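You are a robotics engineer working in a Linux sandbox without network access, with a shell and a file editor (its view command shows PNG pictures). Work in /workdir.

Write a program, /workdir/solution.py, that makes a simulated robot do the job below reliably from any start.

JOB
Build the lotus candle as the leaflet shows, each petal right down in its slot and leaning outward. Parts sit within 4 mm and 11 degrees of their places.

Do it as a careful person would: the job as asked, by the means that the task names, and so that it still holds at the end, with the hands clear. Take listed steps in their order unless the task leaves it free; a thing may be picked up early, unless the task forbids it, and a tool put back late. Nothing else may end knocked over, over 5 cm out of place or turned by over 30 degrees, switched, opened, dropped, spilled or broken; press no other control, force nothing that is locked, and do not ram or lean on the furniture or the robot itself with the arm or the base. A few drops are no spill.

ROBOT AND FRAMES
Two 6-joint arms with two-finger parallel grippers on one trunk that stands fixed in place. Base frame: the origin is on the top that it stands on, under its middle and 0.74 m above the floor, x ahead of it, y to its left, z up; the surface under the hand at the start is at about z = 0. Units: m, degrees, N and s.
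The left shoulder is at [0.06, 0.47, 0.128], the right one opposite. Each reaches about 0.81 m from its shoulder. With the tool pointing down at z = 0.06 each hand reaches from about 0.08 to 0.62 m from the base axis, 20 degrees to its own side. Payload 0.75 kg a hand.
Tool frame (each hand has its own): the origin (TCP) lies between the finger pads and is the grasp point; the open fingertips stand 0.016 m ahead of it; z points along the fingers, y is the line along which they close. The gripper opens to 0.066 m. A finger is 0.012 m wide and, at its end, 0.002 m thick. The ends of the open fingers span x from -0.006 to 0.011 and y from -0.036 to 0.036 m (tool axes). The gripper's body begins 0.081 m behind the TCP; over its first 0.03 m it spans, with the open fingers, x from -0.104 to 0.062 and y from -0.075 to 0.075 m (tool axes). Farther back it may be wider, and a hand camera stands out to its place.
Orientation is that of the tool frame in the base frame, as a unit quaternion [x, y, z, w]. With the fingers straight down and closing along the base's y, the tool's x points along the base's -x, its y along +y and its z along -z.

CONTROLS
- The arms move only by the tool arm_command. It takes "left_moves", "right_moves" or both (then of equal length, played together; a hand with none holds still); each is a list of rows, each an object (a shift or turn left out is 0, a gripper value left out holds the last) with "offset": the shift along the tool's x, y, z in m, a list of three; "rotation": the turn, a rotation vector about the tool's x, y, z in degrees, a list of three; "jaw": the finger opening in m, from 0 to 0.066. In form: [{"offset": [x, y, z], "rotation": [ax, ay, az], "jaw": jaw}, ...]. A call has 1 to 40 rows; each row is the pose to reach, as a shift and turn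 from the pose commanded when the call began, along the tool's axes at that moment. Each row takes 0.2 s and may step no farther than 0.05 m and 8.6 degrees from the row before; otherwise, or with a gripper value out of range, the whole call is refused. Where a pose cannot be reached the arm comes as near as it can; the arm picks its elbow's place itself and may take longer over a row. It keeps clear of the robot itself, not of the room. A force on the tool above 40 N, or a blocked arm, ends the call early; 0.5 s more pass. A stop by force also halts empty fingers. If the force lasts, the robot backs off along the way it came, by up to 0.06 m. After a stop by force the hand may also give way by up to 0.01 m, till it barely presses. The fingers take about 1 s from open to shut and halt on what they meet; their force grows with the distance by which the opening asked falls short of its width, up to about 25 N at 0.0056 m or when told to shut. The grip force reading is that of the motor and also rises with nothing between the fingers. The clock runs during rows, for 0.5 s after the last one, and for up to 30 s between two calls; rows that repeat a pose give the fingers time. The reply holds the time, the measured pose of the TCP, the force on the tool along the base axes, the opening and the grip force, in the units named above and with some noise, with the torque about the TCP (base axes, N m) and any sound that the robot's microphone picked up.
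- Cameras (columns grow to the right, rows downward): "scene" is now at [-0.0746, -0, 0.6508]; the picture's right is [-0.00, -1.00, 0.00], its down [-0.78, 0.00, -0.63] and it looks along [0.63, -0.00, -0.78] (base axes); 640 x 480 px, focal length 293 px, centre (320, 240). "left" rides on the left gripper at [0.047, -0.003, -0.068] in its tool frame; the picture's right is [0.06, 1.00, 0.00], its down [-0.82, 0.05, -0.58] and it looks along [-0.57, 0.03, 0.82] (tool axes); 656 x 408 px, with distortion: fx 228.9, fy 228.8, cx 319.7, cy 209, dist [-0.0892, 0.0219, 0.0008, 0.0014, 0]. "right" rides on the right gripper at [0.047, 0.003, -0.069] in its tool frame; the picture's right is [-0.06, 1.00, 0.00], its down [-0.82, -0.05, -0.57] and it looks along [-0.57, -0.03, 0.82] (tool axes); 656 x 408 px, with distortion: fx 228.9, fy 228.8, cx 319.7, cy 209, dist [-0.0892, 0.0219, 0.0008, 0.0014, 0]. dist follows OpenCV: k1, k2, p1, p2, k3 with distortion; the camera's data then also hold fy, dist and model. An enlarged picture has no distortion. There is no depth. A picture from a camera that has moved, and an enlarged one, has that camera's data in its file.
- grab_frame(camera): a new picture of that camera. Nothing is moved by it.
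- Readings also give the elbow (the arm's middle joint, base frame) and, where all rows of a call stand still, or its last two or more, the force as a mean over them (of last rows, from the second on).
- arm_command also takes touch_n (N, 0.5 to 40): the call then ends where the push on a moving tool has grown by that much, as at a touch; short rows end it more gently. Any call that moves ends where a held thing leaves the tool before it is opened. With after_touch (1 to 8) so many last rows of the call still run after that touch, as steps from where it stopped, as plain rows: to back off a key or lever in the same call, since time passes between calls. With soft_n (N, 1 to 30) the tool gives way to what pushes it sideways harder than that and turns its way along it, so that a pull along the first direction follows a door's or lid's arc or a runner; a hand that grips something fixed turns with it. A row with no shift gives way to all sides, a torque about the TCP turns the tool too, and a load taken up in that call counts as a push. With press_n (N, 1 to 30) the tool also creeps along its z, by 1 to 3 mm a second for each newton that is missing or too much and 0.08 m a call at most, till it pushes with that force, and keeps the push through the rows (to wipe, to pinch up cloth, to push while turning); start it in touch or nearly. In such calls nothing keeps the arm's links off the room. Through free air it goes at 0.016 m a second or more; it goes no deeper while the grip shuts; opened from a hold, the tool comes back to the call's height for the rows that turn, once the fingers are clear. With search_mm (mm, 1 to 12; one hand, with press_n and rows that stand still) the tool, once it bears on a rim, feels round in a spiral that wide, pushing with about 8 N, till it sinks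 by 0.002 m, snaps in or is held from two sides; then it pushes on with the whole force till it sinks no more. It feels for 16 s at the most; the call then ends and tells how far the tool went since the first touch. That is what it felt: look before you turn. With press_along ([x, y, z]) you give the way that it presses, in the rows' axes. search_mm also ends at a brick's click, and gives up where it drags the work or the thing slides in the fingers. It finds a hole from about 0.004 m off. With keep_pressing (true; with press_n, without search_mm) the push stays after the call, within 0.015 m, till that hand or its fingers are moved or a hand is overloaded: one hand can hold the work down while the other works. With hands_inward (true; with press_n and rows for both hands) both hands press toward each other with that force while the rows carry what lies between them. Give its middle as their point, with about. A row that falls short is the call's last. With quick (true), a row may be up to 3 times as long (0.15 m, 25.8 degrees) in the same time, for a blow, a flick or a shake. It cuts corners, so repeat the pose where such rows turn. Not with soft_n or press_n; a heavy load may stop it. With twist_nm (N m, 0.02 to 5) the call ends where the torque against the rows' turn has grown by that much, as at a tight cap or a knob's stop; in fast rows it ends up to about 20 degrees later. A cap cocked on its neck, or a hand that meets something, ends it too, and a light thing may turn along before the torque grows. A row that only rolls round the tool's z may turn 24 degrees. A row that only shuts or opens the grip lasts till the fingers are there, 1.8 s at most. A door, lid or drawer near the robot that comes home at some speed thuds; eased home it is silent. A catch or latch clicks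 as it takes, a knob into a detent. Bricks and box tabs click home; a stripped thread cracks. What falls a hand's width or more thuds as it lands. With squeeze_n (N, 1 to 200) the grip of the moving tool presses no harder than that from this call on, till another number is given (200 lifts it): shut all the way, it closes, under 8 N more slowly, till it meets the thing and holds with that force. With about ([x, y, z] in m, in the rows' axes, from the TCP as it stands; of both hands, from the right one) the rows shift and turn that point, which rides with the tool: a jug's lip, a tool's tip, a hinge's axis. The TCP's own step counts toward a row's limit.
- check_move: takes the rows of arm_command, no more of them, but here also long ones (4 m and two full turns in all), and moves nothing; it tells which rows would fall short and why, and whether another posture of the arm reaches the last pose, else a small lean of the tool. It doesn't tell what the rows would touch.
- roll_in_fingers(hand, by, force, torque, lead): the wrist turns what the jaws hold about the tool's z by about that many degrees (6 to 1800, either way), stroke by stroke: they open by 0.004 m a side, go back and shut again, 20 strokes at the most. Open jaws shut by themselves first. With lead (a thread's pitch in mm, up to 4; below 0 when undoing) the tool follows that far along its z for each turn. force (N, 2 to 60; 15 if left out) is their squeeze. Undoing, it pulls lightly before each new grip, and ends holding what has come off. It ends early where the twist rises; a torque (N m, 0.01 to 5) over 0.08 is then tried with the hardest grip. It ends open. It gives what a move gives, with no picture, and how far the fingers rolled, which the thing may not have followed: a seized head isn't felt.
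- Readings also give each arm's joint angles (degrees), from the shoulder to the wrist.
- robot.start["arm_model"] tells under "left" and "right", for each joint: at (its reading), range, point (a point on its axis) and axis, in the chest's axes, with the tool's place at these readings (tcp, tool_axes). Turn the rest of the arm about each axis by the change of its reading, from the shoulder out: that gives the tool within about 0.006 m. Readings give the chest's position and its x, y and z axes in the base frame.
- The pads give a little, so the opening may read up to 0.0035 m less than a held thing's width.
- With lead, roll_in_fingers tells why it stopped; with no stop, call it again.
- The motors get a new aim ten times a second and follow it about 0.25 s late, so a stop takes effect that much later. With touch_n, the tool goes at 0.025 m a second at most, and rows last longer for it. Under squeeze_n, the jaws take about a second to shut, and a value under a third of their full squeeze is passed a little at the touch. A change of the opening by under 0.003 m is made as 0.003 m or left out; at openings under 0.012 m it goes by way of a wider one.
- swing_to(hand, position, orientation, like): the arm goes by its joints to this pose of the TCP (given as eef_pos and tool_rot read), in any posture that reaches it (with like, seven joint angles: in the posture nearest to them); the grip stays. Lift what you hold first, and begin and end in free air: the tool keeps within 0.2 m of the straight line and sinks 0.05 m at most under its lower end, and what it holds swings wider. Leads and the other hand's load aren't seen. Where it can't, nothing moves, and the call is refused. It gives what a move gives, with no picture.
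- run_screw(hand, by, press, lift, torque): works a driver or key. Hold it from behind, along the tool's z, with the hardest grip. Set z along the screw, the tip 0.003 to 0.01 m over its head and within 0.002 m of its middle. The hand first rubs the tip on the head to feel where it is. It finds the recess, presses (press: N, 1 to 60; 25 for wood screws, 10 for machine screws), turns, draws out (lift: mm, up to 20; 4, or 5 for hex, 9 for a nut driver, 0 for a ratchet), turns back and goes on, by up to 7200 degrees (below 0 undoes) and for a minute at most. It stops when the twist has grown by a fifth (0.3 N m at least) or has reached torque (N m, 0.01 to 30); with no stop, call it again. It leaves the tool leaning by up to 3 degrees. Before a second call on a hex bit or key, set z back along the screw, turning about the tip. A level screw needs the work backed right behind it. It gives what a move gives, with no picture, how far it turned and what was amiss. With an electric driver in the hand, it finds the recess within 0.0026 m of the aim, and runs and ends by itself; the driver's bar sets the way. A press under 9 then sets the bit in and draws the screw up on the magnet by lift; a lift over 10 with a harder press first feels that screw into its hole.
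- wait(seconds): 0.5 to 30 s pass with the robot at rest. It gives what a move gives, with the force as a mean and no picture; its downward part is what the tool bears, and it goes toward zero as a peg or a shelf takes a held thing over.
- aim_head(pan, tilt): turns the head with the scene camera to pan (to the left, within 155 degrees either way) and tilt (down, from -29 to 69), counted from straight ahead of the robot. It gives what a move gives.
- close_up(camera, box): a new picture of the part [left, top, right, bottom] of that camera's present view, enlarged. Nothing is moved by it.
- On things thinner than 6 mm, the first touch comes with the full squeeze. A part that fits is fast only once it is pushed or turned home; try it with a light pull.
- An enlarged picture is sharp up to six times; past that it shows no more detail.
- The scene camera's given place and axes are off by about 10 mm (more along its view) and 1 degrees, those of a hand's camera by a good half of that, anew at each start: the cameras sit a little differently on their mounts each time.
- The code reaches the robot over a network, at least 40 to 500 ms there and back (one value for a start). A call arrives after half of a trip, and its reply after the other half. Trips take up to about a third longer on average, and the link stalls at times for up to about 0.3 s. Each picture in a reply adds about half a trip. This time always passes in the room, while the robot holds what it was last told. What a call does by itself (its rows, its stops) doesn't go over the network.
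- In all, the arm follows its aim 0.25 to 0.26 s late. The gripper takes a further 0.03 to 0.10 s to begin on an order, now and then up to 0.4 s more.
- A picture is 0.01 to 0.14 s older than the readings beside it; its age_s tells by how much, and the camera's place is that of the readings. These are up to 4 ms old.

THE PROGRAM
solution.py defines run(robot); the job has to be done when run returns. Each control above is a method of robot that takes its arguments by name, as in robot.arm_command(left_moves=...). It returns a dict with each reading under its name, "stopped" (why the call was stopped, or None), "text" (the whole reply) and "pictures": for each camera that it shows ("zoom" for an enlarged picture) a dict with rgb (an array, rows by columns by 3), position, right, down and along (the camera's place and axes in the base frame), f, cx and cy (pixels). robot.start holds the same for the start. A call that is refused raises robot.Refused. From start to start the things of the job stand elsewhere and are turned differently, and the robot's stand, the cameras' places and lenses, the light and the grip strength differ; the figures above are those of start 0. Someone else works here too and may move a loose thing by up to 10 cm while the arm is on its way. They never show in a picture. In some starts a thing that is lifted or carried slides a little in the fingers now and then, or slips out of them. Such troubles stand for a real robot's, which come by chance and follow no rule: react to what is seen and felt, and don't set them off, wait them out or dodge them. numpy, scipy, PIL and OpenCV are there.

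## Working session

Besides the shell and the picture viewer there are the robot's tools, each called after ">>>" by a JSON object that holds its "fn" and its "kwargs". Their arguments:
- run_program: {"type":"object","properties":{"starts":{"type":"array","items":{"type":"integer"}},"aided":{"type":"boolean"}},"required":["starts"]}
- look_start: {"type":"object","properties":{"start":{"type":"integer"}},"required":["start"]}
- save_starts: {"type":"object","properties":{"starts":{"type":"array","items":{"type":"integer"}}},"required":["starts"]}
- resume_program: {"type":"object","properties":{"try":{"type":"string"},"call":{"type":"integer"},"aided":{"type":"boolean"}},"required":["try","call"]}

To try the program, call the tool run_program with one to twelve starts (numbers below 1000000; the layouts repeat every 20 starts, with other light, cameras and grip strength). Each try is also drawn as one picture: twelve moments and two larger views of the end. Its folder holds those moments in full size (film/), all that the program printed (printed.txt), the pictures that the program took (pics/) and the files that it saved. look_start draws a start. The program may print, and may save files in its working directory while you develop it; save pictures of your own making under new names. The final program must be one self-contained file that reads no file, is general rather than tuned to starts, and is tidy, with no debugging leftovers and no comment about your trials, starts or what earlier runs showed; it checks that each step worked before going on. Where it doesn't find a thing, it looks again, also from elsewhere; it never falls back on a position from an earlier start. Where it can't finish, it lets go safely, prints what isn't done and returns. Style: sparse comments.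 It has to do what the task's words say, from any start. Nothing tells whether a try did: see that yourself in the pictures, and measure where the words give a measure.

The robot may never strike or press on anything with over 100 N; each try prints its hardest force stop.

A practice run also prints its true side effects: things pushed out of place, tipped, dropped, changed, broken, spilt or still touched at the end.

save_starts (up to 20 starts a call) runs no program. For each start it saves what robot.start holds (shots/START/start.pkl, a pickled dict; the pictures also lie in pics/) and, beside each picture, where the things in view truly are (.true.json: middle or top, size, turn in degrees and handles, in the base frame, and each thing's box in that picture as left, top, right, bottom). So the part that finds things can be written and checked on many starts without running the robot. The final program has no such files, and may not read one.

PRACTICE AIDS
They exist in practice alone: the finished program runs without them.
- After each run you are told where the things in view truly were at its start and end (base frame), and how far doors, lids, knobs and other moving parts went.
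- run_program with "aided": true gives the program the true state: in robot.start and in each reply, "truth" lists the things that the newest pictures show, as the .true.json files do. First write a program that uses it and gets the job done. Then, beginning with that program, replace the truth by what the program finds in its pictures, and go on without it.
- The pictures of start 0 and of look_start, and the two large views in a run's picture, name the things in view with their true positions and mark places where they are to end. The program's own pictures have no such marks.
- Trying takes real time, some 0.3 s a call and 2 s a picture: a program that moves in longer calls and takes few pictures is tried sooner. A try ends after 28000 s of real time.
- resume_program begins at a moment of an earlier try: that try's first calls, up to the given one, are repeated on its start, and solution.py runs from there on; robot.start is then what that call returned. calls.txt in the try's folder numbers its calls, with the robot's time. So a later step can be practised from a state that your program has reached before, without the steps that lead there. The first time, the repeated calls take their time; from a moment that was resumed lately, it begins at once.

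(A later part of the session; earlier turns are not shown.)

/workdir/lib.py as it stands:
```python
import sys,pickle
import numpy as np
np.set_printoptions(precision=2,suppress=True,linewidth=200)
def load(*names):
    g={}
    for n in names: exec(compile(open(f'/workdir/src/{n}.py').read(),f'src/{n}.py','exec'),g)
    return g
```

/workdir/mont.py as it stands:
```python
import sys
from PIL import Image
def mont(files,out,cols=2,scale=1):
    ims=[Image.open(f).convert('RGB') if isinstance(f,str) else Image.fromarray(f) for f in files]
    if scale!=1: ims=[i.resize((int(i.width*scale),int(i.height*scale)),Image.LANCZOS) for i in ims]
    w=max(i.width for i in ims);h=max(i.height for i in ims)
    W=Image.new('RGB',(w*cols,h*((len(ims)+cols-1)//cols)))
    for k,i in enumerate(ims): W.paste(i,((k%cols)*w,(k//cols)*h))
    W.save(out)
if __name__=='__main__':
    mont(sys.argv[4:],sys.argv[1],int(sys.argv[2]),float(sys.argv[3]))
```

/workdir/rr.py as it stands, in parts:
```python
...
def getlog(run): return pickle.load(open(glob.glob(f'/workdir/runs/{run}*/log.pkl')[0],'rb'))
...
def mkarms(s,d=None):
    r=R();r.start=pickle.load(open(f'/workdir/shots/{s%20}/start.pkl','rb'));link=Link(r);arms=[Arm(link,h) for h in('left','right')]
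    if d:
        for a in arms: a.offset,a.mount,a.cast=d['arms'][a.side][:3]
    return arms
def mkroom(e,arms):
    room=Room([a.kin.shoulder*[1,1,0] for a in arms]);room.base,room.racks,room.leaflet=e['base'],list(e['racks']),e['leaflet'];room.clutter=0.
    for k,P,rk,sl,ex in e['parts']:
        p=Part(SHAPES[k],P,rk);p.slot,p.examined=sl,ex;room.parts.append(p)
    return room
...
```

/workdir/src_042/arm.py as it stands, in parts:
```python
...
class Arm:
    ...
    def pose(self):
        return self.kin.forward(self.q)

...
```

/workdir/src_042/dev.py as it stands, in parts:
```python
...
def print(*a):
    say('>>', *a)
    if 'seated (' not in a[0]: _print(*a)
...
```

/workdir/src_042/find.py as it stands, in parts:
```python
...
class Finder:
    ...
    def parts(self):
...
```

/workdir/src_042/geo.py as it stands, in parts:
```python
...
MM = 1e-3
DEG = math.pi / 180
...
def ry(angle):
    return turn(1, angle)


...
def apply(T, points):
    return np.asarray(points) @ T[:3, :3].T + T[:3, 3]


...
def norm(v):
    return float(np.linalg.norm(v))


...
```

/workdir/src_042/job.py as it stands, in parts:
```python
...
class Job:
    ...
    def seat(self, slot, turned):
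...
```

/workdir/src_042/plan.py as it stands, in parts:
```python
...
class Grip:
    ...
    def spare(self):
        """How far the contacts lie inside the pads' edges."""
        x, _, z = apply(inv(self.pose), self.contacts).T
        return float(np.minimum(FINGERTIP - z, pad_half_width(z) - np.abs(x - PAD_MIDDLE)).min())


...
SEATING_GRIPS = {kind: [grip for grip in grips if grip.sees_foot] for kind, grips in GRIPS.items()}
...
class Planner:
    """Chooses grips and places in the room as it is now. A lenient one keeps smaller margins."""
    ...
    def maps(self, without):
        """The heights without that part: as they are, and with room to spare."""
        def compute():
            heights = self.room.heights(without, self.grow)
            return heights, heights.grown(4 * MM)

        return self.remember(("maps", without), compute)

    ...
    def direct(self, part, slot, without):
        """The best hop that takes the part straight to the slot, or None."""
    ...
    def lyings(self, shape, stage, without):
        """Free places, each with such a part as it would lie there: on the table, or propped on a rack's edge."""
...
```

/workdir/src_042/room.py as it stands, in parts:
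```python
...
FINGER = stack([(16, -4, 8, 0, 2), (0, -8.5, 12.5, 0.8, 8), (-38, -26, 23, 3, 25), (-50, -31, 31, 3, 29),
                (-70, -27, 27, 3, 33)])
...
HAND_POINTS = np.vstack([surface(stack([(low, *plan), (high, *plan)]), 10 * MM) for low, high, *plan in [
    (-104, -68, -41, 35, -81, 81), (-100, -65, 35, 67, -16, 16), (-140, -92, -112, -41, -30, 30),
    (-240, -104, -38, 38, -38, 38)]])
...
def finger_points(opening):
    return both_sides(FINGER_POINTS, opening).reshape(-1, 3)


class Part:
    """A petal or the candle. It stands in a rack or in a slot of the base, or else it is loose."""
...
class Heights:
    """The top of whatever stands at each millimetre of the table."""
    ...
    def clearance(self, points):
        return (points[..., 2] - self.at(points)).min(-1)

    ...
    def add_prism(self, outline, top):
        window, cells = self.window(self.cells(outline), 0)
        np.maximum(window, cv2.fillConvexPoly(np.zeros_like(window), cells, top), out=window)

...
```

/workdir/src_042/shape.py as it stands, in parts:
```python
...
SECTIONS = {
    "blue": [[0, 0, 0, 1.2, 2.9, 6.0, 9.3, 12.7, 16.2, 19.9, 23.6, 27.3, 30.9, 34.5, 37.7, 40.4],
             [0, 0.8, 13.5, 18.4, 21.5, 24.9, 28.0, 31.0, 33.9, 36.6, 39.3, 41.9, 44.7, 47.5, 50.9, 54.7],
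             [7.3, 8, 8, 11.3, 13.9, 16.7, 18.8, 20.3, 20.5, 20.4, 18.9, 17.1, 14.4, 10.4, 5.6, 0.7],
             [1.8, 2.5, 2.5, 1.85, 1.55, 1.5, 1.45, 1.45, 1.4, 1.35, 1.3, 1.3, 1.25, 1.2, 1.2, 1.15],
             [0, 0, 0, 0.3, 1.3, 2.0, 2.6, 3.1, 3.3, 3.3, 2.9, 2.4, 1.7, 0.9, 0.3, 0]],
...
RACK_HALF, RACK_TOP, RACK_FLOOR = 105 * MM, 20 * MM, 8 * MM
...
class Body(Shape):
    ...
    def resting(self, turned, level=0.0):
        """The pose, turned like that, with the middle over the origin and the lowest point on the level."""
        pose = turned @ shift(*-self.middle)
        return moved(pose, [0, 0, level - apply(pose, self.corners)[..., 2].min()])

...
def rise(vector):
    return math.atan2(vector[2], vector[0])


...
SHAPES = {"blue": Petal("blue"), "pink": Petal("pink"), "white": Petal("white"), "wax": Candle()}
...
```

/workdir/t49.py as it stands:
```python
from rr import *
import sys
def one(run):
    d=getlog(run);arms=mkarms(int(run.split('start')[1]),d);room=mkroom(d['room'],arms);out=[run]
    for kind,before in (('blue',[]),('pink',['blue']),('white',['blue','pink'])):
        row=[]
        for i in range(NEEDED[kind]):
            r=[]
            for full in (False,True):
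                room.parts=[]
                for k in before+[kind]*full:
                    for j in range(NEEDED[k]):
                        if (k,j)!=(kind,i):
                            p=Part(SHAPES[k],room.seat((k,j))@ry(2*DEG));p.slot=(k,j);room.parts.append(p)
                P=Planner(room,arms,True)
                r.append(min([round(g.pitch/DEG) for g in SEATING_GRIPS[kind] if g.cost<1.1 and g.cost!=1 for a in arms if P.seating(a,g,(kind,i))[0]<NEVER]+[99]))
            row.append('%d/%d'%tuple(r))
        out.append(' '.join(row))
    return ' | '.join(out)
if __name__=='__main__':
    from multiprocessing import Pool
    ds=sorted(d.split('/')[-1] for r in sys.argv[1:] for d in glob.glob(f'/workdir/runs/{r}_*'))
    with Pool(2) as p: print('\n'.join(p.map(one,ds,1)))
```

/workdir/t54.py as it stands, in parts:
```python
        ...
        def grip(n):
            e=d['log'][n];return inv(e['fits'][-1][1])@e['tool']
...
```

```bash
cd /workdir && for s in 229 230 239; do echo == $s; grep -n "DROP\|plan \| lay \|identify\|>>\|push\|make_room" runs/042_start$s/dev.txt | awk '/17 of 19|16 of 19/{f=1} f' | cut -c1-150 | head -42; done
```

```text
== 229
483:1749.8 #732 >> The white petal is seated (16 of 19).
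484:1749.8 #732 plan 1s w31 right R [358.4 -356.6 8.1|-0.2 3.4 0.2]->('white', 0) p10 k0.7 c1.2 open13
489:1764.7 #739 DROP
493:1767.7 #741 >> Trouble: dropped
499:1788.1 #755 identify 1s [241, 242] ('[375.4 -338.8 23.3|-32.0 82.3 -2.5]', False)
500:1788.1 #755 plan 7s w31 right R [356.5 -409.4 8.1|1.0 3.5 0.0]->('white', 1) p-10 k0.0 c0.7 open13
514:1825.8 #771 >> The white petal is seated (17 of 19).
515:1825.8 #771 plan 6s w31 right L [375.4 -338.8 23.3|-32.0 82.3 -2.5]->('table', ('white', 0)) p-59 k0.0 c13.1 open13
516:1825.8 #771 plan 13s w31 right L [375.4 -338.8 23.3|-32.0 82.3 -2.5]->('table', ('white', 0)) p-69 k0.0 c13.0 open13
520:1859.7 #777 lay [257.7 13.2 2.2|85.7 59.0 0.0]
524:1887.3 #783 plan 8s w31 left L [257.7 13.2 1.7|85.7 59.0 0.0]->('table', ('white', 0)) p-60 k0.0 c12.9 open13
525:1887.3 #783 plan 18s w31 left L [257.7 13.2 1.7|85.7 59.0 0.0]->('table', ('white', 0)) p-60 k0.0 c12.2 open13
529:1933.8 #793 lay [237.8 14.7 2.2|85.7 59.0 0.0]
532:1952.9 #798 plan 8s w31 left L [237.8 14.7 1.7|85.7 59.0 0.0]->('table', ('white', 0)) p-60 k0.0 c12.9 open13
533:1952.9 #798 plan 12s w31 left L [237.8 14.7 1.7|85.7 59.0 0.0]->('table', ('white', 0)) p-60 k0.0 c12.2 open13
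538:1988.9 #806 lay [257.7 13.2 2.2|85.7 59.0 0.0]
541:2008.7 #811 plan 9s w31 left L [257.7 13.2 1.7|85.7 59.0 0.0]->('table', ('white', 0)) p-60 k0.0 c12.9 open13
542:2008.7 #811 plan 16s w31 left L [257.7 13.2 1.7|85.7 59.0 0.0]->('table', ('white', 0)) p-60 k0.0 c12.2 open13
546:2045.4 #819 lay [167.9 95.9 2.2|-4.3 59.0 0.0]
549:2064.5 #824 plan 9s w31 left L [167.9 95.9 1.7|-4.3 59.0 0.0]->('table', ('white', 0)) p-80 k0.0 c12.6 open13
550:2064.5 #824 plan 11s w31 left L [167.9 95.9 1.7|-4.3 59.0 0.0]->('table', ('white', 0)) p-60 k0.0 c12.2 open13
554:2101.3 #832 lay [169.3 115.8 2.2|-4.3 59.0 0.0]
557:2119.2 #837 plan 8s w31 left L [169.3 115.8 1.7|-4.3 59.0 0.0]->('table', ('white', 0)) p-80 k0.0 c12.6 open13
558:2119.2 #837 plan 14s w31 left L [169.3 115.8 1.7|-4.3 59.0 0.0]->('table', ('white', 0)) p-60 k0.0 c12.2 open13
562:2160.1 #847 lay [167.9 95.9 2.2|-4.3 59.0 0.0]
565:2176.2 #852 plan 7s w31 left L [167.9 95.9 1.7|-4.3 59.0 0.0]->('table', ('white', 0)) p-80 k0.0 c12.6 open13
566:2176.2 #852 plan 14s w31 left L [167.9 95.9 1.7|-4.3 59.0 0.0]->('table', ('white', 0)) p-60 k0.0 c12.2 open13
570:2208.3 #859 lay [170.8 135.7 2.2|-4.3 59.0 0.0]
573:2229.6 #864 plan 8s w31 left L [170.8 135.7 1.7|-4.3 59.0 0.0]->('table', ('white', 0)) p-80 k0.0 c12.7 open13
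574:2229.6 #864 plan 15s w31 left L [170.8 135.7 1.7|-4.3 59.0 0.0]->('table', ('white', 0)) p-60 k0.0 c12.2 open13
578:2268.5 #872 lay [169.3 115.8 2.2|-4.3 59.0 0.0]
581:2285.7 #877 plan 11s w31 left L [169.3 115.8 1.7|-4.3 59.0 0.0]->('table', ('white', 0)) p-80 k0.0 c12.7 open13
582:2285.7 #877 plan 16s w31 left L [169.3 115.8 1.7|-4.3 59.0 0.0]->('table', ('white', 0)) p-60 k0.0 c12.2 open13
586:2321.3 #883 lay [172.3 155.7 2.2|-4.3 59.0 0.0]
589:2338.9 #888 plan 7s w31 left L [172.3 155.7 1.7|-4.3 59.0 0.0]->('table', ('white', 0)) p-80 k0.0 c12.8 open13
590:2338.9 #888 plan 12s w31 left L [172.3 155.7 1.7|-4.3 59.0 0.0]->('table', ('white', 0)) p-60 k0.0 c12.2 open13
594:2375.5 #897 lay [170.8 135.7 2.2|-4.3 59.0 0.0]
597:2392.1 #902 plan 8s w31 left L [170.8 135.7 1.7|-4.3 59.0 0.0]->('table', ('white', 0)) p-80 k0.0 c12.8 open13
598:2392.1 #902 plan 12s w31 left L [170.8 135.7 1.7|-4.3 59.0 0.0]->('table', ('white', 0)) p-60 k0.0 c12.2 open13
602:2425.2 #911 lay [420.5 313.4 2.2|-94.3 59.0 0.0]
605:2453.8 #917 plan 7s w31 left L [420.5 313.4 1.7|-94.3 59.0 0.0]->('table', ('white', 0)) p-70 k0.0 c12.9 open13
606:2453.8 #917 plan 9s w31 left L [420.5 313.4 1.7|-94.3 59.0 0.0]->('table', ('white', 0)) p-60 k0.0 c12.2 open13
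== 230
398:1563.6 #570 >> The white petal is seated (16 of 19).
399:1563.6 #570 plan 1s w31 right R [411.8 -399.5 8.1|-0.6 3.5 0.2]->('white', 3) p-10 k0.0 c1.4 open13
413:1595.4 #589 >> The white petal is seated (17 of 19).
414:1595.4 #589 plan 0s w31 right R [409.4 -452.1 8.1|1.1 3.4 0.3]->('white', 2) p0 k0.0 c1.0 open13
419:1611.5 #596 DROP
423:1614.5 #598 >> Trouble: dropped
429:1660.6 #612 identify 1s [206, 207] ('[412.5 -397.7 22.7|0.9 80.0 -15.2]', False)
430:1660.6 #612 plan 6s w31 right L [412.5 -397.7 22.7|0.9 80.0 -15.2]->('table', ('white', 2)) p-80 k0.0 c13.2 open13
431:1660.6 #612 plan 13s w31 right L [412.5 -397.7 22.7|0.9 80.0 -15.2]->('table', ('white', 2)) p-80 k0.0 c13.2 open13
435:1690.3 #618 lay [424.6 7.6 2.2|90.4 59.0 0.0]
439:1710.0 #623 plan 7s w31 left L [424.6 7.6 1.7|90.4 59.0 0.0]->('table', ('white', 2)) p-60 k0.0 c12.4 open13
440:1710.0 #623 plan 11s w31 left L [424.6 7.6 1.7|90.4 59.0 0.0]->('table', ('white', 2)) p-50 k0.0 c12.1 open13
445:1749.5 #634 lay [404.6 7.4 2.2|90.4 59.0 0.0]
450:1768.0 #639 plan 7s w31 left L [404.6 7.4 1.7|90.4 59.0 0.0]->('table', ('white', 2)) p-60 k0.0 c12.1 open13
451:1768.0 #639 plan 13s w31 left L [404.6 7.4 1.7|90.4 59.0 0.0]->('table', ('white', 2)) p-50 k0.0 c12.1 open13
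455:1799.5 #647 lay [188.3 81.5 2.2|0.4 59.0 0.0]
458:1818.6 #652 plan 6s w31 left L [188.3 81.5 1.7|0.4 59.0 0.0]->('table', ('white', 2)) p-60 k0.0 c12.1 open13
459:1818.6 #652 plan 11s w31 left L [188.3 81.5 1.7|0.4 59.0 0.0]->('table', ('white', 2)) p-50 k0.0 c12.1 open13
463:1849.8 #659 lay [404.6 7.4 2.2|90.4 59.0 0.0]
467:1868.5 #664 plan 7s w31 left L [404.6 7.4 1.7|90.4 59.0 0.0]->('table', ('white', 2)) p-60 k0.0 c12.1 open13
468:1868.5 #664 plan 10s w31 left L [404.6 7.4 1.7|90.4 59.0 0.0]->('table', ('white', 2)) p-50 k0.0 c12.1 open13
472:1896.7 #672 lay [424.6 7.6 2.2|90.4 59.0 0.0]
475:1913.8 #677 plan 5s w31 right L [424.6 7.6 1.7|90.4 59.0 0.0]->('table', ('white', 2)) p-80 k0.0 c12.7 open13
476:1913.8 #677 plan 10s w31 left L [424.6 7.6 1.7|90.4 59.0 0.0]->('table', ('white', 2)) p-50 k0.0 c12.1 open13
480:1946.5 #685 lay [188.3 81.5 2.2|0.4 59.0 0.0]
485:1965.2 #690 plan 8s w31 left L [188.3 81.5 1.7|0.4 59.0 0.0]->('table', ('white', 2)) p-90 k0.0 c12.5 open13
486:1965.2 #690 plan 10s w31 left L [188.3 81.5 1.7|0.4 59.0 0.0]->('table', ('white', 2)) p-50 k0.0 c12.1 open13
491:2005.1 #701 lay [188.2 101.5 2.2|0.4 59.0 0.0]
494:2020.5 #706 plan 6s w31 left L [188.2 101.5 1.7|0.4 59.0 0.0]->('table', ('white', 2)) p-60 k0.0 c12.4 open13
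495:2020.5 #706 plan 13s w31 left L [188.2 101.5 1.7|0.4 59.0 0.0]->('table', ('white', 2)) p-50 k0.0 c12.1 open13
499:2055.4 #714 lay [424.6 7.6 2.2|90.4 59.0 0.0]
503:2075.4 #719 plan 8s w31 right L [424.6 7.6 1.7|90.4 59.0 0.0]->('table', ('white', 2)) p-80 k0.2 c12.7 open13
504:2075.4 #719 plan 11s w31 left L [424.6 7.6 1.7|90.4 59.0 0.0]->('table', ('white', 2)) p-50 k0.0 c12.1 open13
508:2115.7 #730 lay [188.3 81.5 2.2|0.4 59.0 0.0]
512:2142.3 #736 plan 6s w31 left L [188.3 81.5 1.7|0.4 59.0 0.0]->('table', ('white', 2)) p-80 k0.0 c12.5 open13
513:2142.3 #736 plan 9s w31 left L [188.3 81.5 1.7|0.4 59.0 0.0]->('table', ('white', 2)) p-50 k0.0 c12.1 open13
517:2180.7 #746 lay [188.2 101.5 2.2|0.4 59.0 0.0]
521:2195.6 #751 plan 6s w31 left L [188.2 101.5 1.7|0.4 59.0 0.0]->('table', ('white', 2)) p-70 k0.0 c12.5 open13
522:2195.6 #751 plan 10s w31 left L [188.2 101.5 1.7|0.4 59.0 0.0]->('table', ('white', 2)) p-50 k0.0 c12.1 open13
526:2230.1 #761 lay [188.3 81.5 2.2|0.4 59.0 0.0]
529:2245.9 #766 plan 5s w31 left L [188.3 81.5 1.7|0.4 59.0 0.0]->('table', ('white', 2)) p-70 k0.0 c12.5 open13
530:2245.9 #766 plan 10s w31 left L [188.3 81.5 1.7|0.4 59.0 0.0]->('table', ('white', 2)) p-50 k0.0 c12.1 open13
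== 239
408:1494.8 #597 >> The white petal is seated (16 of 19).
409:1494.8 #597 plan 1s w31 right R [354.4 -397.2 8.1|-3.3 3.3 0.2]->('white', 3) p0 k0.7 c0.8 open13
423:1527.3 #616 >> The white petal is seated (17 of 19).
424:1527.3 #616 plan 0s w31 right R [359.8 -344.6 8.1|-5.4 3.4 0.3]->('white', 2) p-9 k0.0 c0.7 open13
429:1546.0 #623 DROP
433:1549.0 #625 >> Trouble: dropped
439:1571.5 #639 identify 1s [216, 217] ('[353.5 -205.3 2.4|118.9 81.0 3.2]', False)
440:1571.5 #639 plan 14s w31 right L [353.5 -205.3 2.4|118.9 81.0 3.2]->('table', ('white', 2)) p-90 k0.0 c13.5 open13
441:1571.5 #639 plan 20s w31 right L [353.5 -205.3 2.4|118.9 81.0 3.2]->('table', ('white', 2)) p-80 k0.0 c13.0 open13
446:1614.5 #645 lay [386.3 -164.5 2.2|-96.2 59.0 0.0]
449:1642.8 #651 plan 17s w31 right L [386.3 -164.5 1.7|-96.2 59.0 0.0]->('table', ('white', 2)) p-70 k0.0 c12.9 open13
450:1642.8 #651 plan 23s w31 right L [386.3 -164.5 1.7|-96.2 59.0 0.0]->('table', ('white', 2)) p-70 k0.0 c12.8 open13
454:1684.0 #658 lay [267.0 -151.6 2.2|-96.2 59.0 0.0]
457:1709.3 #663 plan 15s w31 right L [267.0 -151.6 1.7|-96.2 59.0 0.0]->('table', ('white', 2)) p-70 k0.0 c12.9 open13
458:1709.3 #663 plan 17s w31 right L [267.0 -151.6 1.7|-96.2 59.0 0.0]->('table', ('white', 2)) p-69 k0.5 c10.5 open13
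462:1748.4 #669 lay [366.4 -162.4 2.2|-96.2 59.0 0.0]
465:1777.8 #674 plan 13s w31 right L [366.4 -162.4 1.7|-96.2 59.0 0.0]->('table', ('white', 2)) p-70 k0.0 c12.9 open13
466:1777.8 #674 plan 14s w31 right L [366.4 -162.4 1.7|-96.2 59.0 0.0]->('table', ('white', 2)) p-70 k0.0 c12.8 open13
470:1814.5 #680 lay [286.9 -153.8 2.2|-96.2 59.0 0.0]
473:1841.2 #685 plan 14s w31 right L [286.9 -153.8 1.7|-96.2 59.0 0.0]->('table', ('white', 2)) p-70 k0.0 c12.9 open13
474:1841.2 #685 plan 19s w31 right L [286.9 -153.8 1.7|-96.2 59.0 0.0]->('table', ('white', 2)) p-70 k0.0 c12.8 open13
478:1881.6 #692 lay [406.2 -166.7 2.2|-96.2 59.0 0.0]
481:1906.7 #697 plan 14s w31 right L [406.2 -166.7 1.7|-96.2 59.0 0.0]->('table', ('white', 2)) p-70 k0.0 c12.9 open13
482:1906.7 #697 plan 19s w31 right L [406.2 -166.7 1.7|-96.2 59.0 0.0]->('table', ('white', 2)) p-70 k0.0 c12.8 open13
486:1953.5 #706 lay [366.4 -162.4 2.2|-96.2 59.0 0.0]
489:1976.6 #711 plan 13s w31 right L [366.4 -162.4 1.7|-96.2 59.0 0.0]->('table', ('white', 2)) p-70 k0.0 c12.9 open13
490:1976.6 #711 plan 16s w31 right L [366.4 -162.4 1.7|-96.2 59.0 0.0]->('table', ('white', 2)) p-69 k0.5 c10.5 open13
494:2017.4 #719 lay [386.3 -164.5 2.2|-96.2 59.0 0.0]
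497:2044.3 #724 plan 14s w31 right L [386.3 -164.5 1.7|-96.2 59.0 0.0]->('table', ('white', 2)) p-70 k0.0 c12.9 open13
498:2044.3 #724 plan 22s w31 right L [386.3 -164.5 1.7|-96.2 59.0 0.0]->('table', ('white', 2)) p-69 k0.5 c10.5 open13
502:2084.6 #731 lay [163.7 -216.7 2.2|-6.2 59.0 0.0]
505:2107.8 #736 plan 11s w31 right L [163.7 -216.7 1.7|-6.2 59.0 0.0]->('table', ('white', 2)) p-70 k0.0 c12.9 open13
506:2107.8 #736 plan 16s w31 right L [163.7 -216.7 1.7|-6.2 59.0 0.0]->('table', ('white', 2)) p-70 k0.0 c12.8 open13
510:2150.4 #743 lay [406.2 -166.7 2.2|-96.2 59.0 0.0]
513:2182.8 #748 plan 16s w31 right L [406.2 -166.7 1.7|-96.2 59.0 0.0]->('table', ('white', 2)) p-70 k0.0 c12.9 open13
514:2182.8 #748 plan 20s w31 right L [406.2 -166.7 1.7|-96.2 59.0 0.0]->('table', ('white', 2)) p-70 k0.0 c12.8 open13
518:2221.7 #754 lay [161.5 -236.5 2.2|-6.2 59.0 0.0]
521:2250.1 #759 plan 18s w31 right L [161.5 -236.5 1.7|-6.2 59.0 0.0]->('table', ('white', 2)) p-70 k0.0 c13.2 open13
522:2250.1 #759 plan 23s w31 right L [161.5 -236.5 1.7|-6.2 59.0 0.0]->('table', ('white', 2)) p-70 k0.0 c12.8 open13
526:2296.1 #767 lay [163.7 -216.7 2.2|-6.2 59.0 0.0]
529:2325.9 #772 plan 13s w31 right L [163.7 -216.7 1.7|-6.2 59.0 0.0]->('table', ('white', 2)) p-70 k0.0 c13.2 open13
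530:2325.9 #772 plan 14s w31 right L [163.7 -216.7 1.7|-6.2 59.0 0.0]->('table', ('white', 2)) p-70 k0.0 c12.8 open13
```

```bash
cd /workdir && cat > t55.py <<'E'
from rr import *
sp=SHAPES['white']
print('stages',np.degrees(sp.stages),'prop_gap',sp.prop_gap,'toppling',np.degrees(sp.toppling))
print(np.round(np.array(SECTIONS['white']),1))
print(np.degrees(SHAPES['pink'].stages),np.degrees(SHAPES['blue'].stages))
print(FINGER.reshape(-1,4,3)*1e3)
E
python t55.py; timeout 250 python t49.py 042 2>&1 | cut -d'|' -f1,4
```

```text
stages [  58.99   81.58 -102.76] prop_gap 0.017394945576032238 toppling [  9.31 156.69]
[[ 0.   0.   0.   0.   0.1  0.7  1.3  2.1  3.   4.   5.1  6.2  7.4  8.6  9.4 10.2]
 [ 0.   0.8 13.6 16.8 19.7 23.5 27.4 31.1 34.9 38.7 42.4 46.1 49.7 53.4 57.2 61. ]
 [ 7.3  8.   8.   8.6  9.9 12.2 14.  15.3 15.6 15.5 14.5 13.1 11.1  7.9  4.3  0.7]
 [ 1.8  2.5  2.5  2.   1.8  1.8  1.7  1.6  1.6  1.6  1.5  1.4  1.4  1.4  1.3  1.2]
 [ 0.   0.   0.   0.2  0.8  1.3  1.8  2.2  2.2  2.2  2.   1.6  1.2  0.6  0.2  0. ]]
[  68.77 -119.18] [  53.89 -139.47]
[[[ -4.    0.   16. ]
  [  8.    0.   16. ]
  [  8.    2.   16. ]
  [ -4.    2.   16. ]]

 [[ -8.5   0.8   0. ]
  [ 12.5   0.8   0. ]
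  [ 12.5   8.    0. ]
  [ -8.5   8.    0. ]]

 [[-26.    3.  -38. ]
  [ 23.    3.  -38. ]
  [ 23.   25.  -38. ]
  [-26.   25.  -38. ]]

 [[-31.    3.  -50. ]
  [ 31.    3.  -50. ]
  [ 31.   29.  -50. ]
  [-31.   29.  -50. ]]

 [[-27.    3.  -70. ]
  [ 27.    3.  -70. ]
  [ 27.   33.  -70. ]
  [-27.   33.  -70. ]]]
042_start202 | -41/-20 -41/-20 -41/-20 -41/-20
042_start215 | -41/-20 -41/-20 -41/-20 -41/-20
042_start216 | -41/-20 -41/-20 -20/-20 -41/-20
042_start217 | -41/-20 -41/-20 -20/-10 -41/-10
042_start218 | -41/-20 -41/-20 -20/-20 -41/-20
042_start226 | -41/-20 -41/-20 -41/-20 -41/-20
042_start229 | -41/-20 -41/-20 -41/-10 -41/-20
042_start230 | -41/-20 -41/-20 -41/-20 -41/-20
042_start233 | -41/-20 -41/-20 -41/-20 -41/-20
042_start234 | -41/-20 -41/-20 -41/-20 -41/-20
042_start239 | -41/-20 -41/-20 -41/-20 -41/-20
042_start81 | -41/-20 -41/-20 -41/-20 -41/-20
```

```bash
cd /workdir && cat > t56.py <<'E'
from rr import *
run='042_start230'
d=getlog(run);arms=mkarms(230,d);room=mkroom(d['room'],arms)
sp=SHAPES['white']
for i in (0,2):
  for name,others in [('none',[]),('opp',[2]),('side+',[1]),('side-',[3]),('sides',[1,3]),('all',[1,2,3])]:
    room.parts=[]
    for sl in [('blue',j) for j in range(8)]+[('pink',j) for j in range(6)]+[('white',(i+o)%4) for o in others]:
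        p=Part(SHAPES[sl[0]],room.seat(sl)@ry(2*DEG));p.slot=sl;room.parts.append(p)
    P=Planner(room,arms,True);H=P.maps(None)[0];row=[]
    for g in sorted([g for g in SEATING_GRIPS['white'] if g.cost==0],key=lambda g:g.pitch):
        T=room.seat(('white',i))@g.pose
        row.append('%d:%.0f/%.0f/%.0f'%(round(g.pitch/DEG),*[1e3*H.clearance(apply(T,x)) for x in (finger_points(g.width),finger_points(g.opening),HAND_POINTS)]))
    print(i,name,' '.join(row))
E
python t56.py; cat src/base.py
```

```text
0 none -50:15/16/-5 -40:13/15/12 -30:12/15/34 -20:13/13/53 -10:13/13/60 0:14/14/66 10:14/15/61
0 opp -50:15/16/-5 -40:13/15/12 -30:12/15/23 -20:13/13/33 -10:13/13/40 0:14/14/58 10:14/15/61
0 side+ -50:-7/-16/-5 -40:-1/-11/12 -30:3/-5/34 -20:7/2/49 -10:13/10/54 0:14/14/62 10:14/15/61
0 side- -50:-6/-17/-5 -40:-2/-10/12 -30:3/-4/34 -20:6/1/50 -10:13/8/54 0:14/14/62 10:14/15/61
0 sides -50:-7/-17/-5 -40:-2/-11/12 -30:3/-5/34 -20:6/1/49 -10:13/8/54 0:14/14/62 10:14/15/61
0 all -50:-7/-17/-5 -40:-2/-11/12 -30:3/-5/23 -20:6/1/33 -10:13/8/40 0:14/14/58 10:14/15/61
2 none -50:15/16/-5 -40:13/15/12 -30:12/15/34 -20:13/13/52 -10:13/13/61 0:14/14/66 10:14/15/60
2 opp -50:15/16/-5 -40:13/15/12 -30:12/15/23 -20:13/13/33 -10:13/13/40 0:14/14/58 10:14/15/60
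2 side+ -50:-8/-16/-5 -40:-2/-10/12 -30:3/-5/34 -20:6/1/50 -10:13/8/55 0:14/14/62 10:14/15/60
2 side- -50:-7/-16/-5 -40:-1/-11/12 -30:3/-5/34 -20:7/2/49 -10:13/9/54 0:14/14/62 10:14/15/60
2 sides -50:-8/-16/-5 -40:-2/-11/12 -30:3/-5/34 -20:6/1/49 -10:13/8/54 0:14/14/62 10:14/15/60
2 all -50:-8/-16/-5 -40:-2/-11/12 -30:3/-5/23 -20:6/1/33 -10:13/8/40 0:14/14/58 10:14/15/60


# ---------------------------------------------------------------- the lotus base

RINGS = {"blue": (8, 69 * MM, 26 * MM, 22.5 * DEG), "pink": (6, 47 * MM, 39 * MM, 0.0),
         "white": (4, 27 * MM, 52 * MM, 45 * DEG)}
TIERS = [(109 * MM, 9 * MM), (80.8 * MM, 26 * MM), (58 * MM, 39 * MM), (36 * MM, 52 * MM)]
SLOT_HALF = np.array([2.7, 8.4]) * MM
CHAMFER = 1.53 * MM
HOLE_RADIUS = 16.4 * MM


def slot_pose(kind, index):
    """Mouth of a slot in the base's frame, x pointing outward."""
    count, radius, top, phase = RINGS.get(kind, (1, 0.0, TIERS[-1][1], 0.0))
    return rz(phase + 2 * math.pi * index / count) @ shift(radius, 0, top)


def circle(count):
    angles = np.arange(count) * 2 * math.pi / count
    return np.c_[np.cos(angles), np.sin(angles), np.zeros(count)]


def level_tangents(outward):
    return np.cross([0, 0, 1.0], outward)


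class BaseModel:
    def __init__(self):
        mouth, outward = [], []
        for side in (1, -1):
            for y in np.linspace(-6.5, 6.5, 5) * MM:
                mouth.append([side * SLOT_HALF[0], y, 0])
                outward.append([side, 0, 0])
            for x in (-1.3 * MM, 1.3 * MM):
                mouth.append([x, side * SLOT_HALF[1], 0])
                outward.append([0, side, 0])
        self.slots = [(kind, i) for kind in RINGS for i in range(RINGS[kind][0])]
        poses = [slot_pose(*slot) for slot in self.slots]
        walls = np.vstack([apply(T, mouth) for T in poses] + [circle(32) * HOLE_RADIUS + [0, 0, TIERS[-1][1]]])
        self.outward = np.vstack([np.array(outward) @ T[:3, :3].T for T in poses] + [circle(32)])
        bevel = np.r_[np.full(len(walls) - 32, CHAMFER), np.full(32, 1.02 * MM)][:, None]
        self.upper = walls + self.outward * bevel
        self.lower = walls - bevel * [0, 0, 1]
        self.owner = np.r_[np.repeat(np.arange(len(poses)), len(mouth)), np.full(32, len(poses))]
        self.filled = set()

    def in_sight(self, view, pose, points):
        eye = apply(inv(pose), view.pose[:3, 3])
        seen = view.shows(view.project(points, pose))
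        for radius, top in TIERS[2:]:
            way = (top - points[:, 2]) / (eye[2] - points[:, 2])
            above = points + (eye - points) * way[:, None]
            seen &= (way < 1e-4) | (np.hypot(above[:, 0], above[:, 1]) > radius + MM)
        return seen

    def mouths(self, view, pose):
        free = ~np.isin(self.owner, [i for i, slot in enumerate(self.slots) if slot in self.filled])
        keep = free & self.in_sight(view, pose, self.upper)
        return self.upper[keep], self.lower[keep], self.outward[keep]

    def rim(self, view, pose):
        outward = circle(72)
        near = outward @ apply(inv(pose), view.pose[:3, 3]) > TIERS[1][0]
        points = outward * TIERS[1][0] + np.outer(np.where(near, TIERS[0][1], TIERS[1][1] - 0.3 * MM), [0, 0, 1])
        keep = self.in_sight(view, pose, points)
        return points[keep], outward[keep]

    def outline(self, view, pose):
        upper, lower, outward = self.mouths(view, pose)
        rim, away = self.rim(view, pose)
        outward = np.vstack([outward, away])
        at, normals = view.across(pose, np.vstack([(upper + lower) / 2, rim]), level_tangents(outward), outward)
        return at, normals, -np.log(view.rgb[..., 2] + 15) * 0.6

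    def match(self, view, pose, reach, fine):
        steps = search_steps(reach)
        half = max(0.7, (steps[1] - steps[0]) * 0.6)
        upper, lower, outward = self.mouths(view, pose)
        at, normals = view.across(pose, upper, level_tangents(outward), outward)
        below = view.project(lower, pose)
        light = view.rgb[..., 1] if fine else np.log(view.rgb[..., 1] + 10)
        rises = [view.profile(light, p, normals, steps + half) - view.profile(light, p, normals, steps - half)
                 for p in (at, below)]
        if fine:
            apart = np.sum((at - below) * normals, axis=1) > 2.2
            (first, high), (second, deep) = best_step(rises[0], steps), best_step(rises[1], steps)
            weights = np.r_[np.clip(high / 10 - 0.3, 0, 1), np.clip(deep / 10 - 0.3, 0, 1)]
        else:
            apart = np.ones(len(at), bool)
            first, high = best_step(sum(np.sqrt(np.maximum(rise, 0)) for rise in rises), steps)
            second, weights = first, np.tile(np.clip(high - 0.3, 0, 0.5), 2)
        beside = share_of("green", view.read(view.rgb, at + normals * (first[:, None] + 2.5)), view.cast)
        keep = np.tile(apart | (apart.mean() < 0.3 if len(at) else False), 2)
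        parts = [(np.vstack([upper, lower])[keep], np.vstack([at, below])[keep], np.vstack([normals, normals])[keep],
                  np.r_[first, second][keep], (weights * np.tile(beside > 0.5, 2))[keep])]
        rim, outward = self.rim(view, pose)
        at, normals = view.across(pose, rim, level_tangents(outward), outward)
        inner, outer = (view.profile(view.rgb, at, normals, steps + side * half) for side in (-1, 1))
        green = share_of("green", view.profile(view.rgb, at, normals, steps - half - 2), view.cast)
        offsets, high = best_step((outer - inner)[..., 2] * (green > 0.5), steps)
        parts.append((rim, at, normals, offsets, np.clip(high / 20 - 0.3, 0, 0.4)))
        return Edges(view, *(np.concatenate(column) for column in zip(*parts)))

    def colour_cast(self, view, pose):
        points = circle(60) * 78 * MM + [0, 0, TIERS[1][1]]
        points = np.vstack([points, circle(30) * 20 * MM + [0, 0, TIERS[3][1]]])
        colours = view.read(view.rgb, view.project(points[self.in_sight(view, pose, points)], pose))
        return np.median(hue_of(colours, (-0.115, -0.195)), axis=1)


def rough_cast(rgb):
    """White balance from the brightest pale surfaces."""
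    colours = cv2.blur(rgb.astype(np.float32), (5, 5))[::3, ::3].reshape(-1, 3)
    pale = colours.min(1)
    return np.median(hue_of(colours[(pale > np.percentile(pale, 93)) & (colours.max(1) < 256)], (0.0, 0.0)), axis=1)
```

```bash
cd /workdir && cat > t57.py <<'E'
from rr import *
run='042_start230'
d=getlog(run);arms=mkarms(230,d);room=mkroom(d['room'],arms)
sp=SHAPES['white'];c=sp.corners;heel=c[1,1]
room.parts=[]
for sl in [('blue',j) for j in range(8)]+[('pink',j) for j in range(6)]+[('white',o) for o in (1,2,3)]:
    p=Part(SHAPES[sl[0]],room.seat(sl)@ry(2*DEG));p.slot=sl;room.parts.append(p)
P=Planner(room,arms,True);H=P.maps(None)[0]
G=sorted([g for g in SEATING_GRIPS['white'] if g.cost in(0,4) and abs(g.pose[1,1])>.999 and g.pitch<-10*DEG],key=lambda g:(g.cost,g.pitch))
print('flower')
for g in G:
    T=room.seat(('white',0))@g.pose
    print(g.cost,round(g.pitch/DEG),'spare %.1f'%(g.spare()*1e3),[round(1e3*H.clearance(apply(T,finger_points(g.width+s*MM)))) for s in (0,3,4,6,13)],round(1e3*H.clearance(apply(T,HAND_POINTS))))
for sec in (13,12,11,10,9):
    prop=(c[sec,2]-heel)*[1,0,1];st=rise(prop)-math.asin(RACK_TOP/norm(prop));pose=sp.resting(ry(st));gapx=apply(pose,c[sec,2])[0]
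    H2=Heights();H2.add_prism(np.array([[gapx,-.1,0],[.3,-.1,0],[.3,.1,0],[gapx,.1,0]]),RACK_TOP)
    row=[]
    for g in G:
        T=pose@g.pose
        row.append('%d:%d:%.1f'%(g.cost,round(g.pitch/DEG),1e3*H2.clearance(apply(T,finger_points(g.opening)))))
    print(sec,'%.0f'%(st/DEG),'gap %.1f'%(gapx*1e3),' '.join(row))
E
python t57.py; grep -n "def set_jaw" -A14 src/arm.py
```

```text
flower
0.0 -50 spare 8.7 [-7, -11, -11, -15, -17] -5
0.0 -40 spare 8.7 [-2, -7, -7, -9, -11] 12
0.0 -30 spare 8.7 [3, -1, -3, -4, -5] 23
0.0 -20 spare 8.7 [6, 4, 5, 3, 1] 33
0.0 -10 spare 8.7 [13, 12, 11, 9, 8] 40
4.0 -55 spare 4.0 [-5, -7, -8, -11, -16] -16
4.0 -45 spare 4.0 [0, -1, -3, -5, -11] 1
4.0 -35 spare 4.0 [7, 3, 2, -1, -6] 22
4.0 -25 spare 4.0 [11, 7, 5, 5, 1] 31
4.0 -15 spare 4.0 [14, 13, 13, 12, 7] 40
13 59 gap 17.4 0:-50:6.9 0:-40:6.3 0:-30:3.4 0:-20:-0.1 0:-10:-3.7 4:-55:13.3 4:-45:12.4 4:-35:7.5 4:-25:4.2 4:-15:0.7
12 57 gap 13.6 0:-50:7.4 0:-40:4.9 0:-30:2.2 0:-20:-0.6 0:-10:-3.4 4:-55:14.6 4:-45:12.0 4:-35:6.0 4:-25:3.4 4:-15:0.7
11 55 gap 10.1 0:-50:1.0 0:-40:-0.7 0:-30:0.8 0:-20:-1.3 0:-10:-3.4 4:-55:11.8 4:-45:6.0 4:-35:4.1 4:-25:2.0 4:-15:-0.1
10 52 gap 6.7 0:-50:-5.2 0:-40:-2.6 0:-30:-3.9 0:-20:-2.2 0:-10:-3.7 4:-55:1.4 4:-45:0.2 4:-35:-1.0 4:-25:0.9 4:-15:-0.7
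9 50 gap 3.4 0:-50:-7.4 0:-40:-8.3 0:-30:-5.4 0:-20:-6.1 0:-10:-4.2 4:-55:-1.1 4:-45:-1.9 4:-35:-2.8 4:-25:-3.5 4:-15:-4.1
130:    def set_jaw(self, opening, **options):
131-        self.send([self.command] * 2, opening, **options)
132-
133-    def glide(self, goal, pace, **options):
134-        self.follow((self.line(goal), pace), **options)
135-
136-    def settle(self, goal, slack=0.6 * MM, weights=(1, 1, 1)):
137-        """Corrects what the joints' friction has left over."""
138-        for _ in range(3):
139-            if norm((self.pose - goal)[:3, 3] * weights) > slack:
140-                self.glide(goal, 0.2)
141-
142-    def line(self, goal, start=None):
143-        """Joint waypoints along the straight way to a tool pose."""
144-        q = self.q if start is None else start
```

```bash
cd /workdir && cat lib.py | head -30; cat > t58.py <<'E'
# best onward cost of a propped last white, per layout and slot
from rr import *
import sys,os
def one(run):
    d=getlog(run);arms=mkarms(int(run.split('start')[1]),d);room=mkroom(d['room'],arms);out=[];t=time.time()
    for i in range(4):
        room.parts=[]
        for sl in [('blue',j) for j in range(8)]+[('pink',j) for j in range(6)]+[('white',o) for o in range(4) if o!=i]:
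            p=Part(SHAPES[sl[0]],room.seat(sl)@ry(2*DEG));p.slot=sl;room.parts.append(p)
        P=Planner(room,arms,True)
        hops=[h for _,l in P.lyings(SHAPES['white'],0,None) for h in [P.direct(l,('white',i),None)] if h]
        h=min(hops,key=lambda h:h.cost,default=None)
        out.append('%2d:%4.1f(%d,k%.1f)'%(len(hops),h.cost,round(h.grip.pitch/DEG),h.grip.cost) if h else '-')
    return '%s L%d %s %.0fs'%(run,int(run.split('start')[1])%20,' | '.join(out),time.time()-t)
if __name__=='__main__':
    from multiprocessing import Pool
    by={}
    for f in sorted(glob.glob('/workdir/runs/0*/log.pkl')):
        r=f.split('/')[-2]
        if int(r[:3]) in (21,22,23,25,34,38,42): by[int(r.split('start')[1])%20]=r
    with Pool(2) as p: print('\n'.join(p.map(one,[by[k] for k in sorted(by)],1)))
E
nproc; time timeout 550 python t58.py
```

```text
import sys,pickle
import numpy as np
np.set_printoptions(precision=2,suppress=True,linewidth=200)
def load(*names):
    g={}
    for n in names: exec(compile(open(f'/workdir/src/{n}.py').read(),f'src/{n}.py','exec'),g)
    return g
2
025_start40 L0 60: 7.6(-25,k4.0) | 28: 7.8(-25,k4.0) | 32: 7.6(-25,k4.0) | 32: 7.6(-25,k4.0) 18s
042_start81 L1 61: 7.6(-25,k4.0) | 33: 8.0(-25,k4.0) | 28: 7.6(-25,k4.0) | 28: 7.6(-25,k4.0) 19s
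042_start202 L2 28: 7.6(-25,k4.0) | 28: 7.6(-25,k4.0) | - | 54: 7.6(-25,k4.0) 13s
038_start203 L3 26: 7.6(-25,k4.0) | 26: 7.6(-25,k4.0) | 32: 8.3(-25,k4.0) | 58: 7.6(-25,k4.0) 14s
038_start204 L4 57: 7.6(-25,k4.0) | 29: 7.6(-25,k4.0) | 28: 7.6(-25,k4.0) | 28: 7.6(-25,k4.0) 17s
034_start85 L5 31: 7.6(-25,k4.0) | 31: 7.6(-25,k4.0) | 32: 8.0(-25,k4.0) | 63: 7.6(-25,k4.0) 18s
042_start226 L6 60: 2.3(-20,k0.0) | 28: 2.4(-20,k0.0) | 32: 7.6(-25,k4.0) | 33: 3.1(-20,k0.0) 17s
038_start207 L7 32: 7.6(-25,k4.0) | 32: 7.6(-25,k4.0) | 31: 7.7(-25,k4.0) | 63: 7.6(-25,k4.0) 19s
034_start88 L8 72: 7.6(-25,k4.0) | 36: 7.6(-25,k4.0) | 36: 7.6(-25,k4.0) | 72: 7.6(-25,k4.0) 22s
042_start229 L9 28: 7.6(-25,k4.0) | 28: 7.6(-25,k4.0) | - | 28: 7.6(-25,k4.0) 11s
042_start230 L10 34: 7.6(-25,k4.0) | 34: 7.6(-25,k4.0) | 34: 8.0(-25,k4.0) | 64: 7.6(-25,k4.0) 13s
038_start211 L11 33: 7.6(-25,k4.0) | 33: 7.6(-25,k4.0) | - | 33: 7.6(-25,k4.0) 12s
038_start212 L12 25: 7.6(-25,k4.0) | 25: 7.6(-25,k4.0) | 31: 8.4(-25,k4.0) | 56: 7.6(-25,k4.0) 13s
042_start233 L13 33: 7.6(-25,k4.0) | 33: 7.6(-25,k4.0) | 31: 7.7(-25,k4.0) | 64: 7.6(-25,k4.0) 16s
042_start234 L14 64: 7.6(-25,k4.0) | 36: 8.3(-25,k4.0) | 28: 7.6(-25,k4.0) | 28: 7.6(-25,k4.0) 14s
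042_start215 L15 29: 7.6(-25,k4.0) | 29: 7.6(-25,k4.0) | 31: 8.1(-25,k4.0) | 60: 7.6(-25,k4.0) 17s
042_start216 L16 32: 7.6(-25,k4.0) | 32: 7.6(-25,k4.0) | - | 68: 7.6(-25,k4.0) 13s
042_start217 L17 33: 7.6(-25,k4.0) | 33: 7.6(-25,k4.0) | - | 33: 7.6(-25,k4.0) 12s
042_start218 L18 19: 7.6(-25,k4.0) | 19: 7.6(-25,k4.0) | - | 19: 7.6(-25,k4.0) 9s
042_start239 L19 63: 7.6(-25,k4.0) | 36: 7.6(-25,k4.0) | 27: 7.6(-25,k4.0) | 63: 7.6(-25,k4.0) 18s
real	2m42.967s
user	5m4.161s
sys	0m0.533s
```

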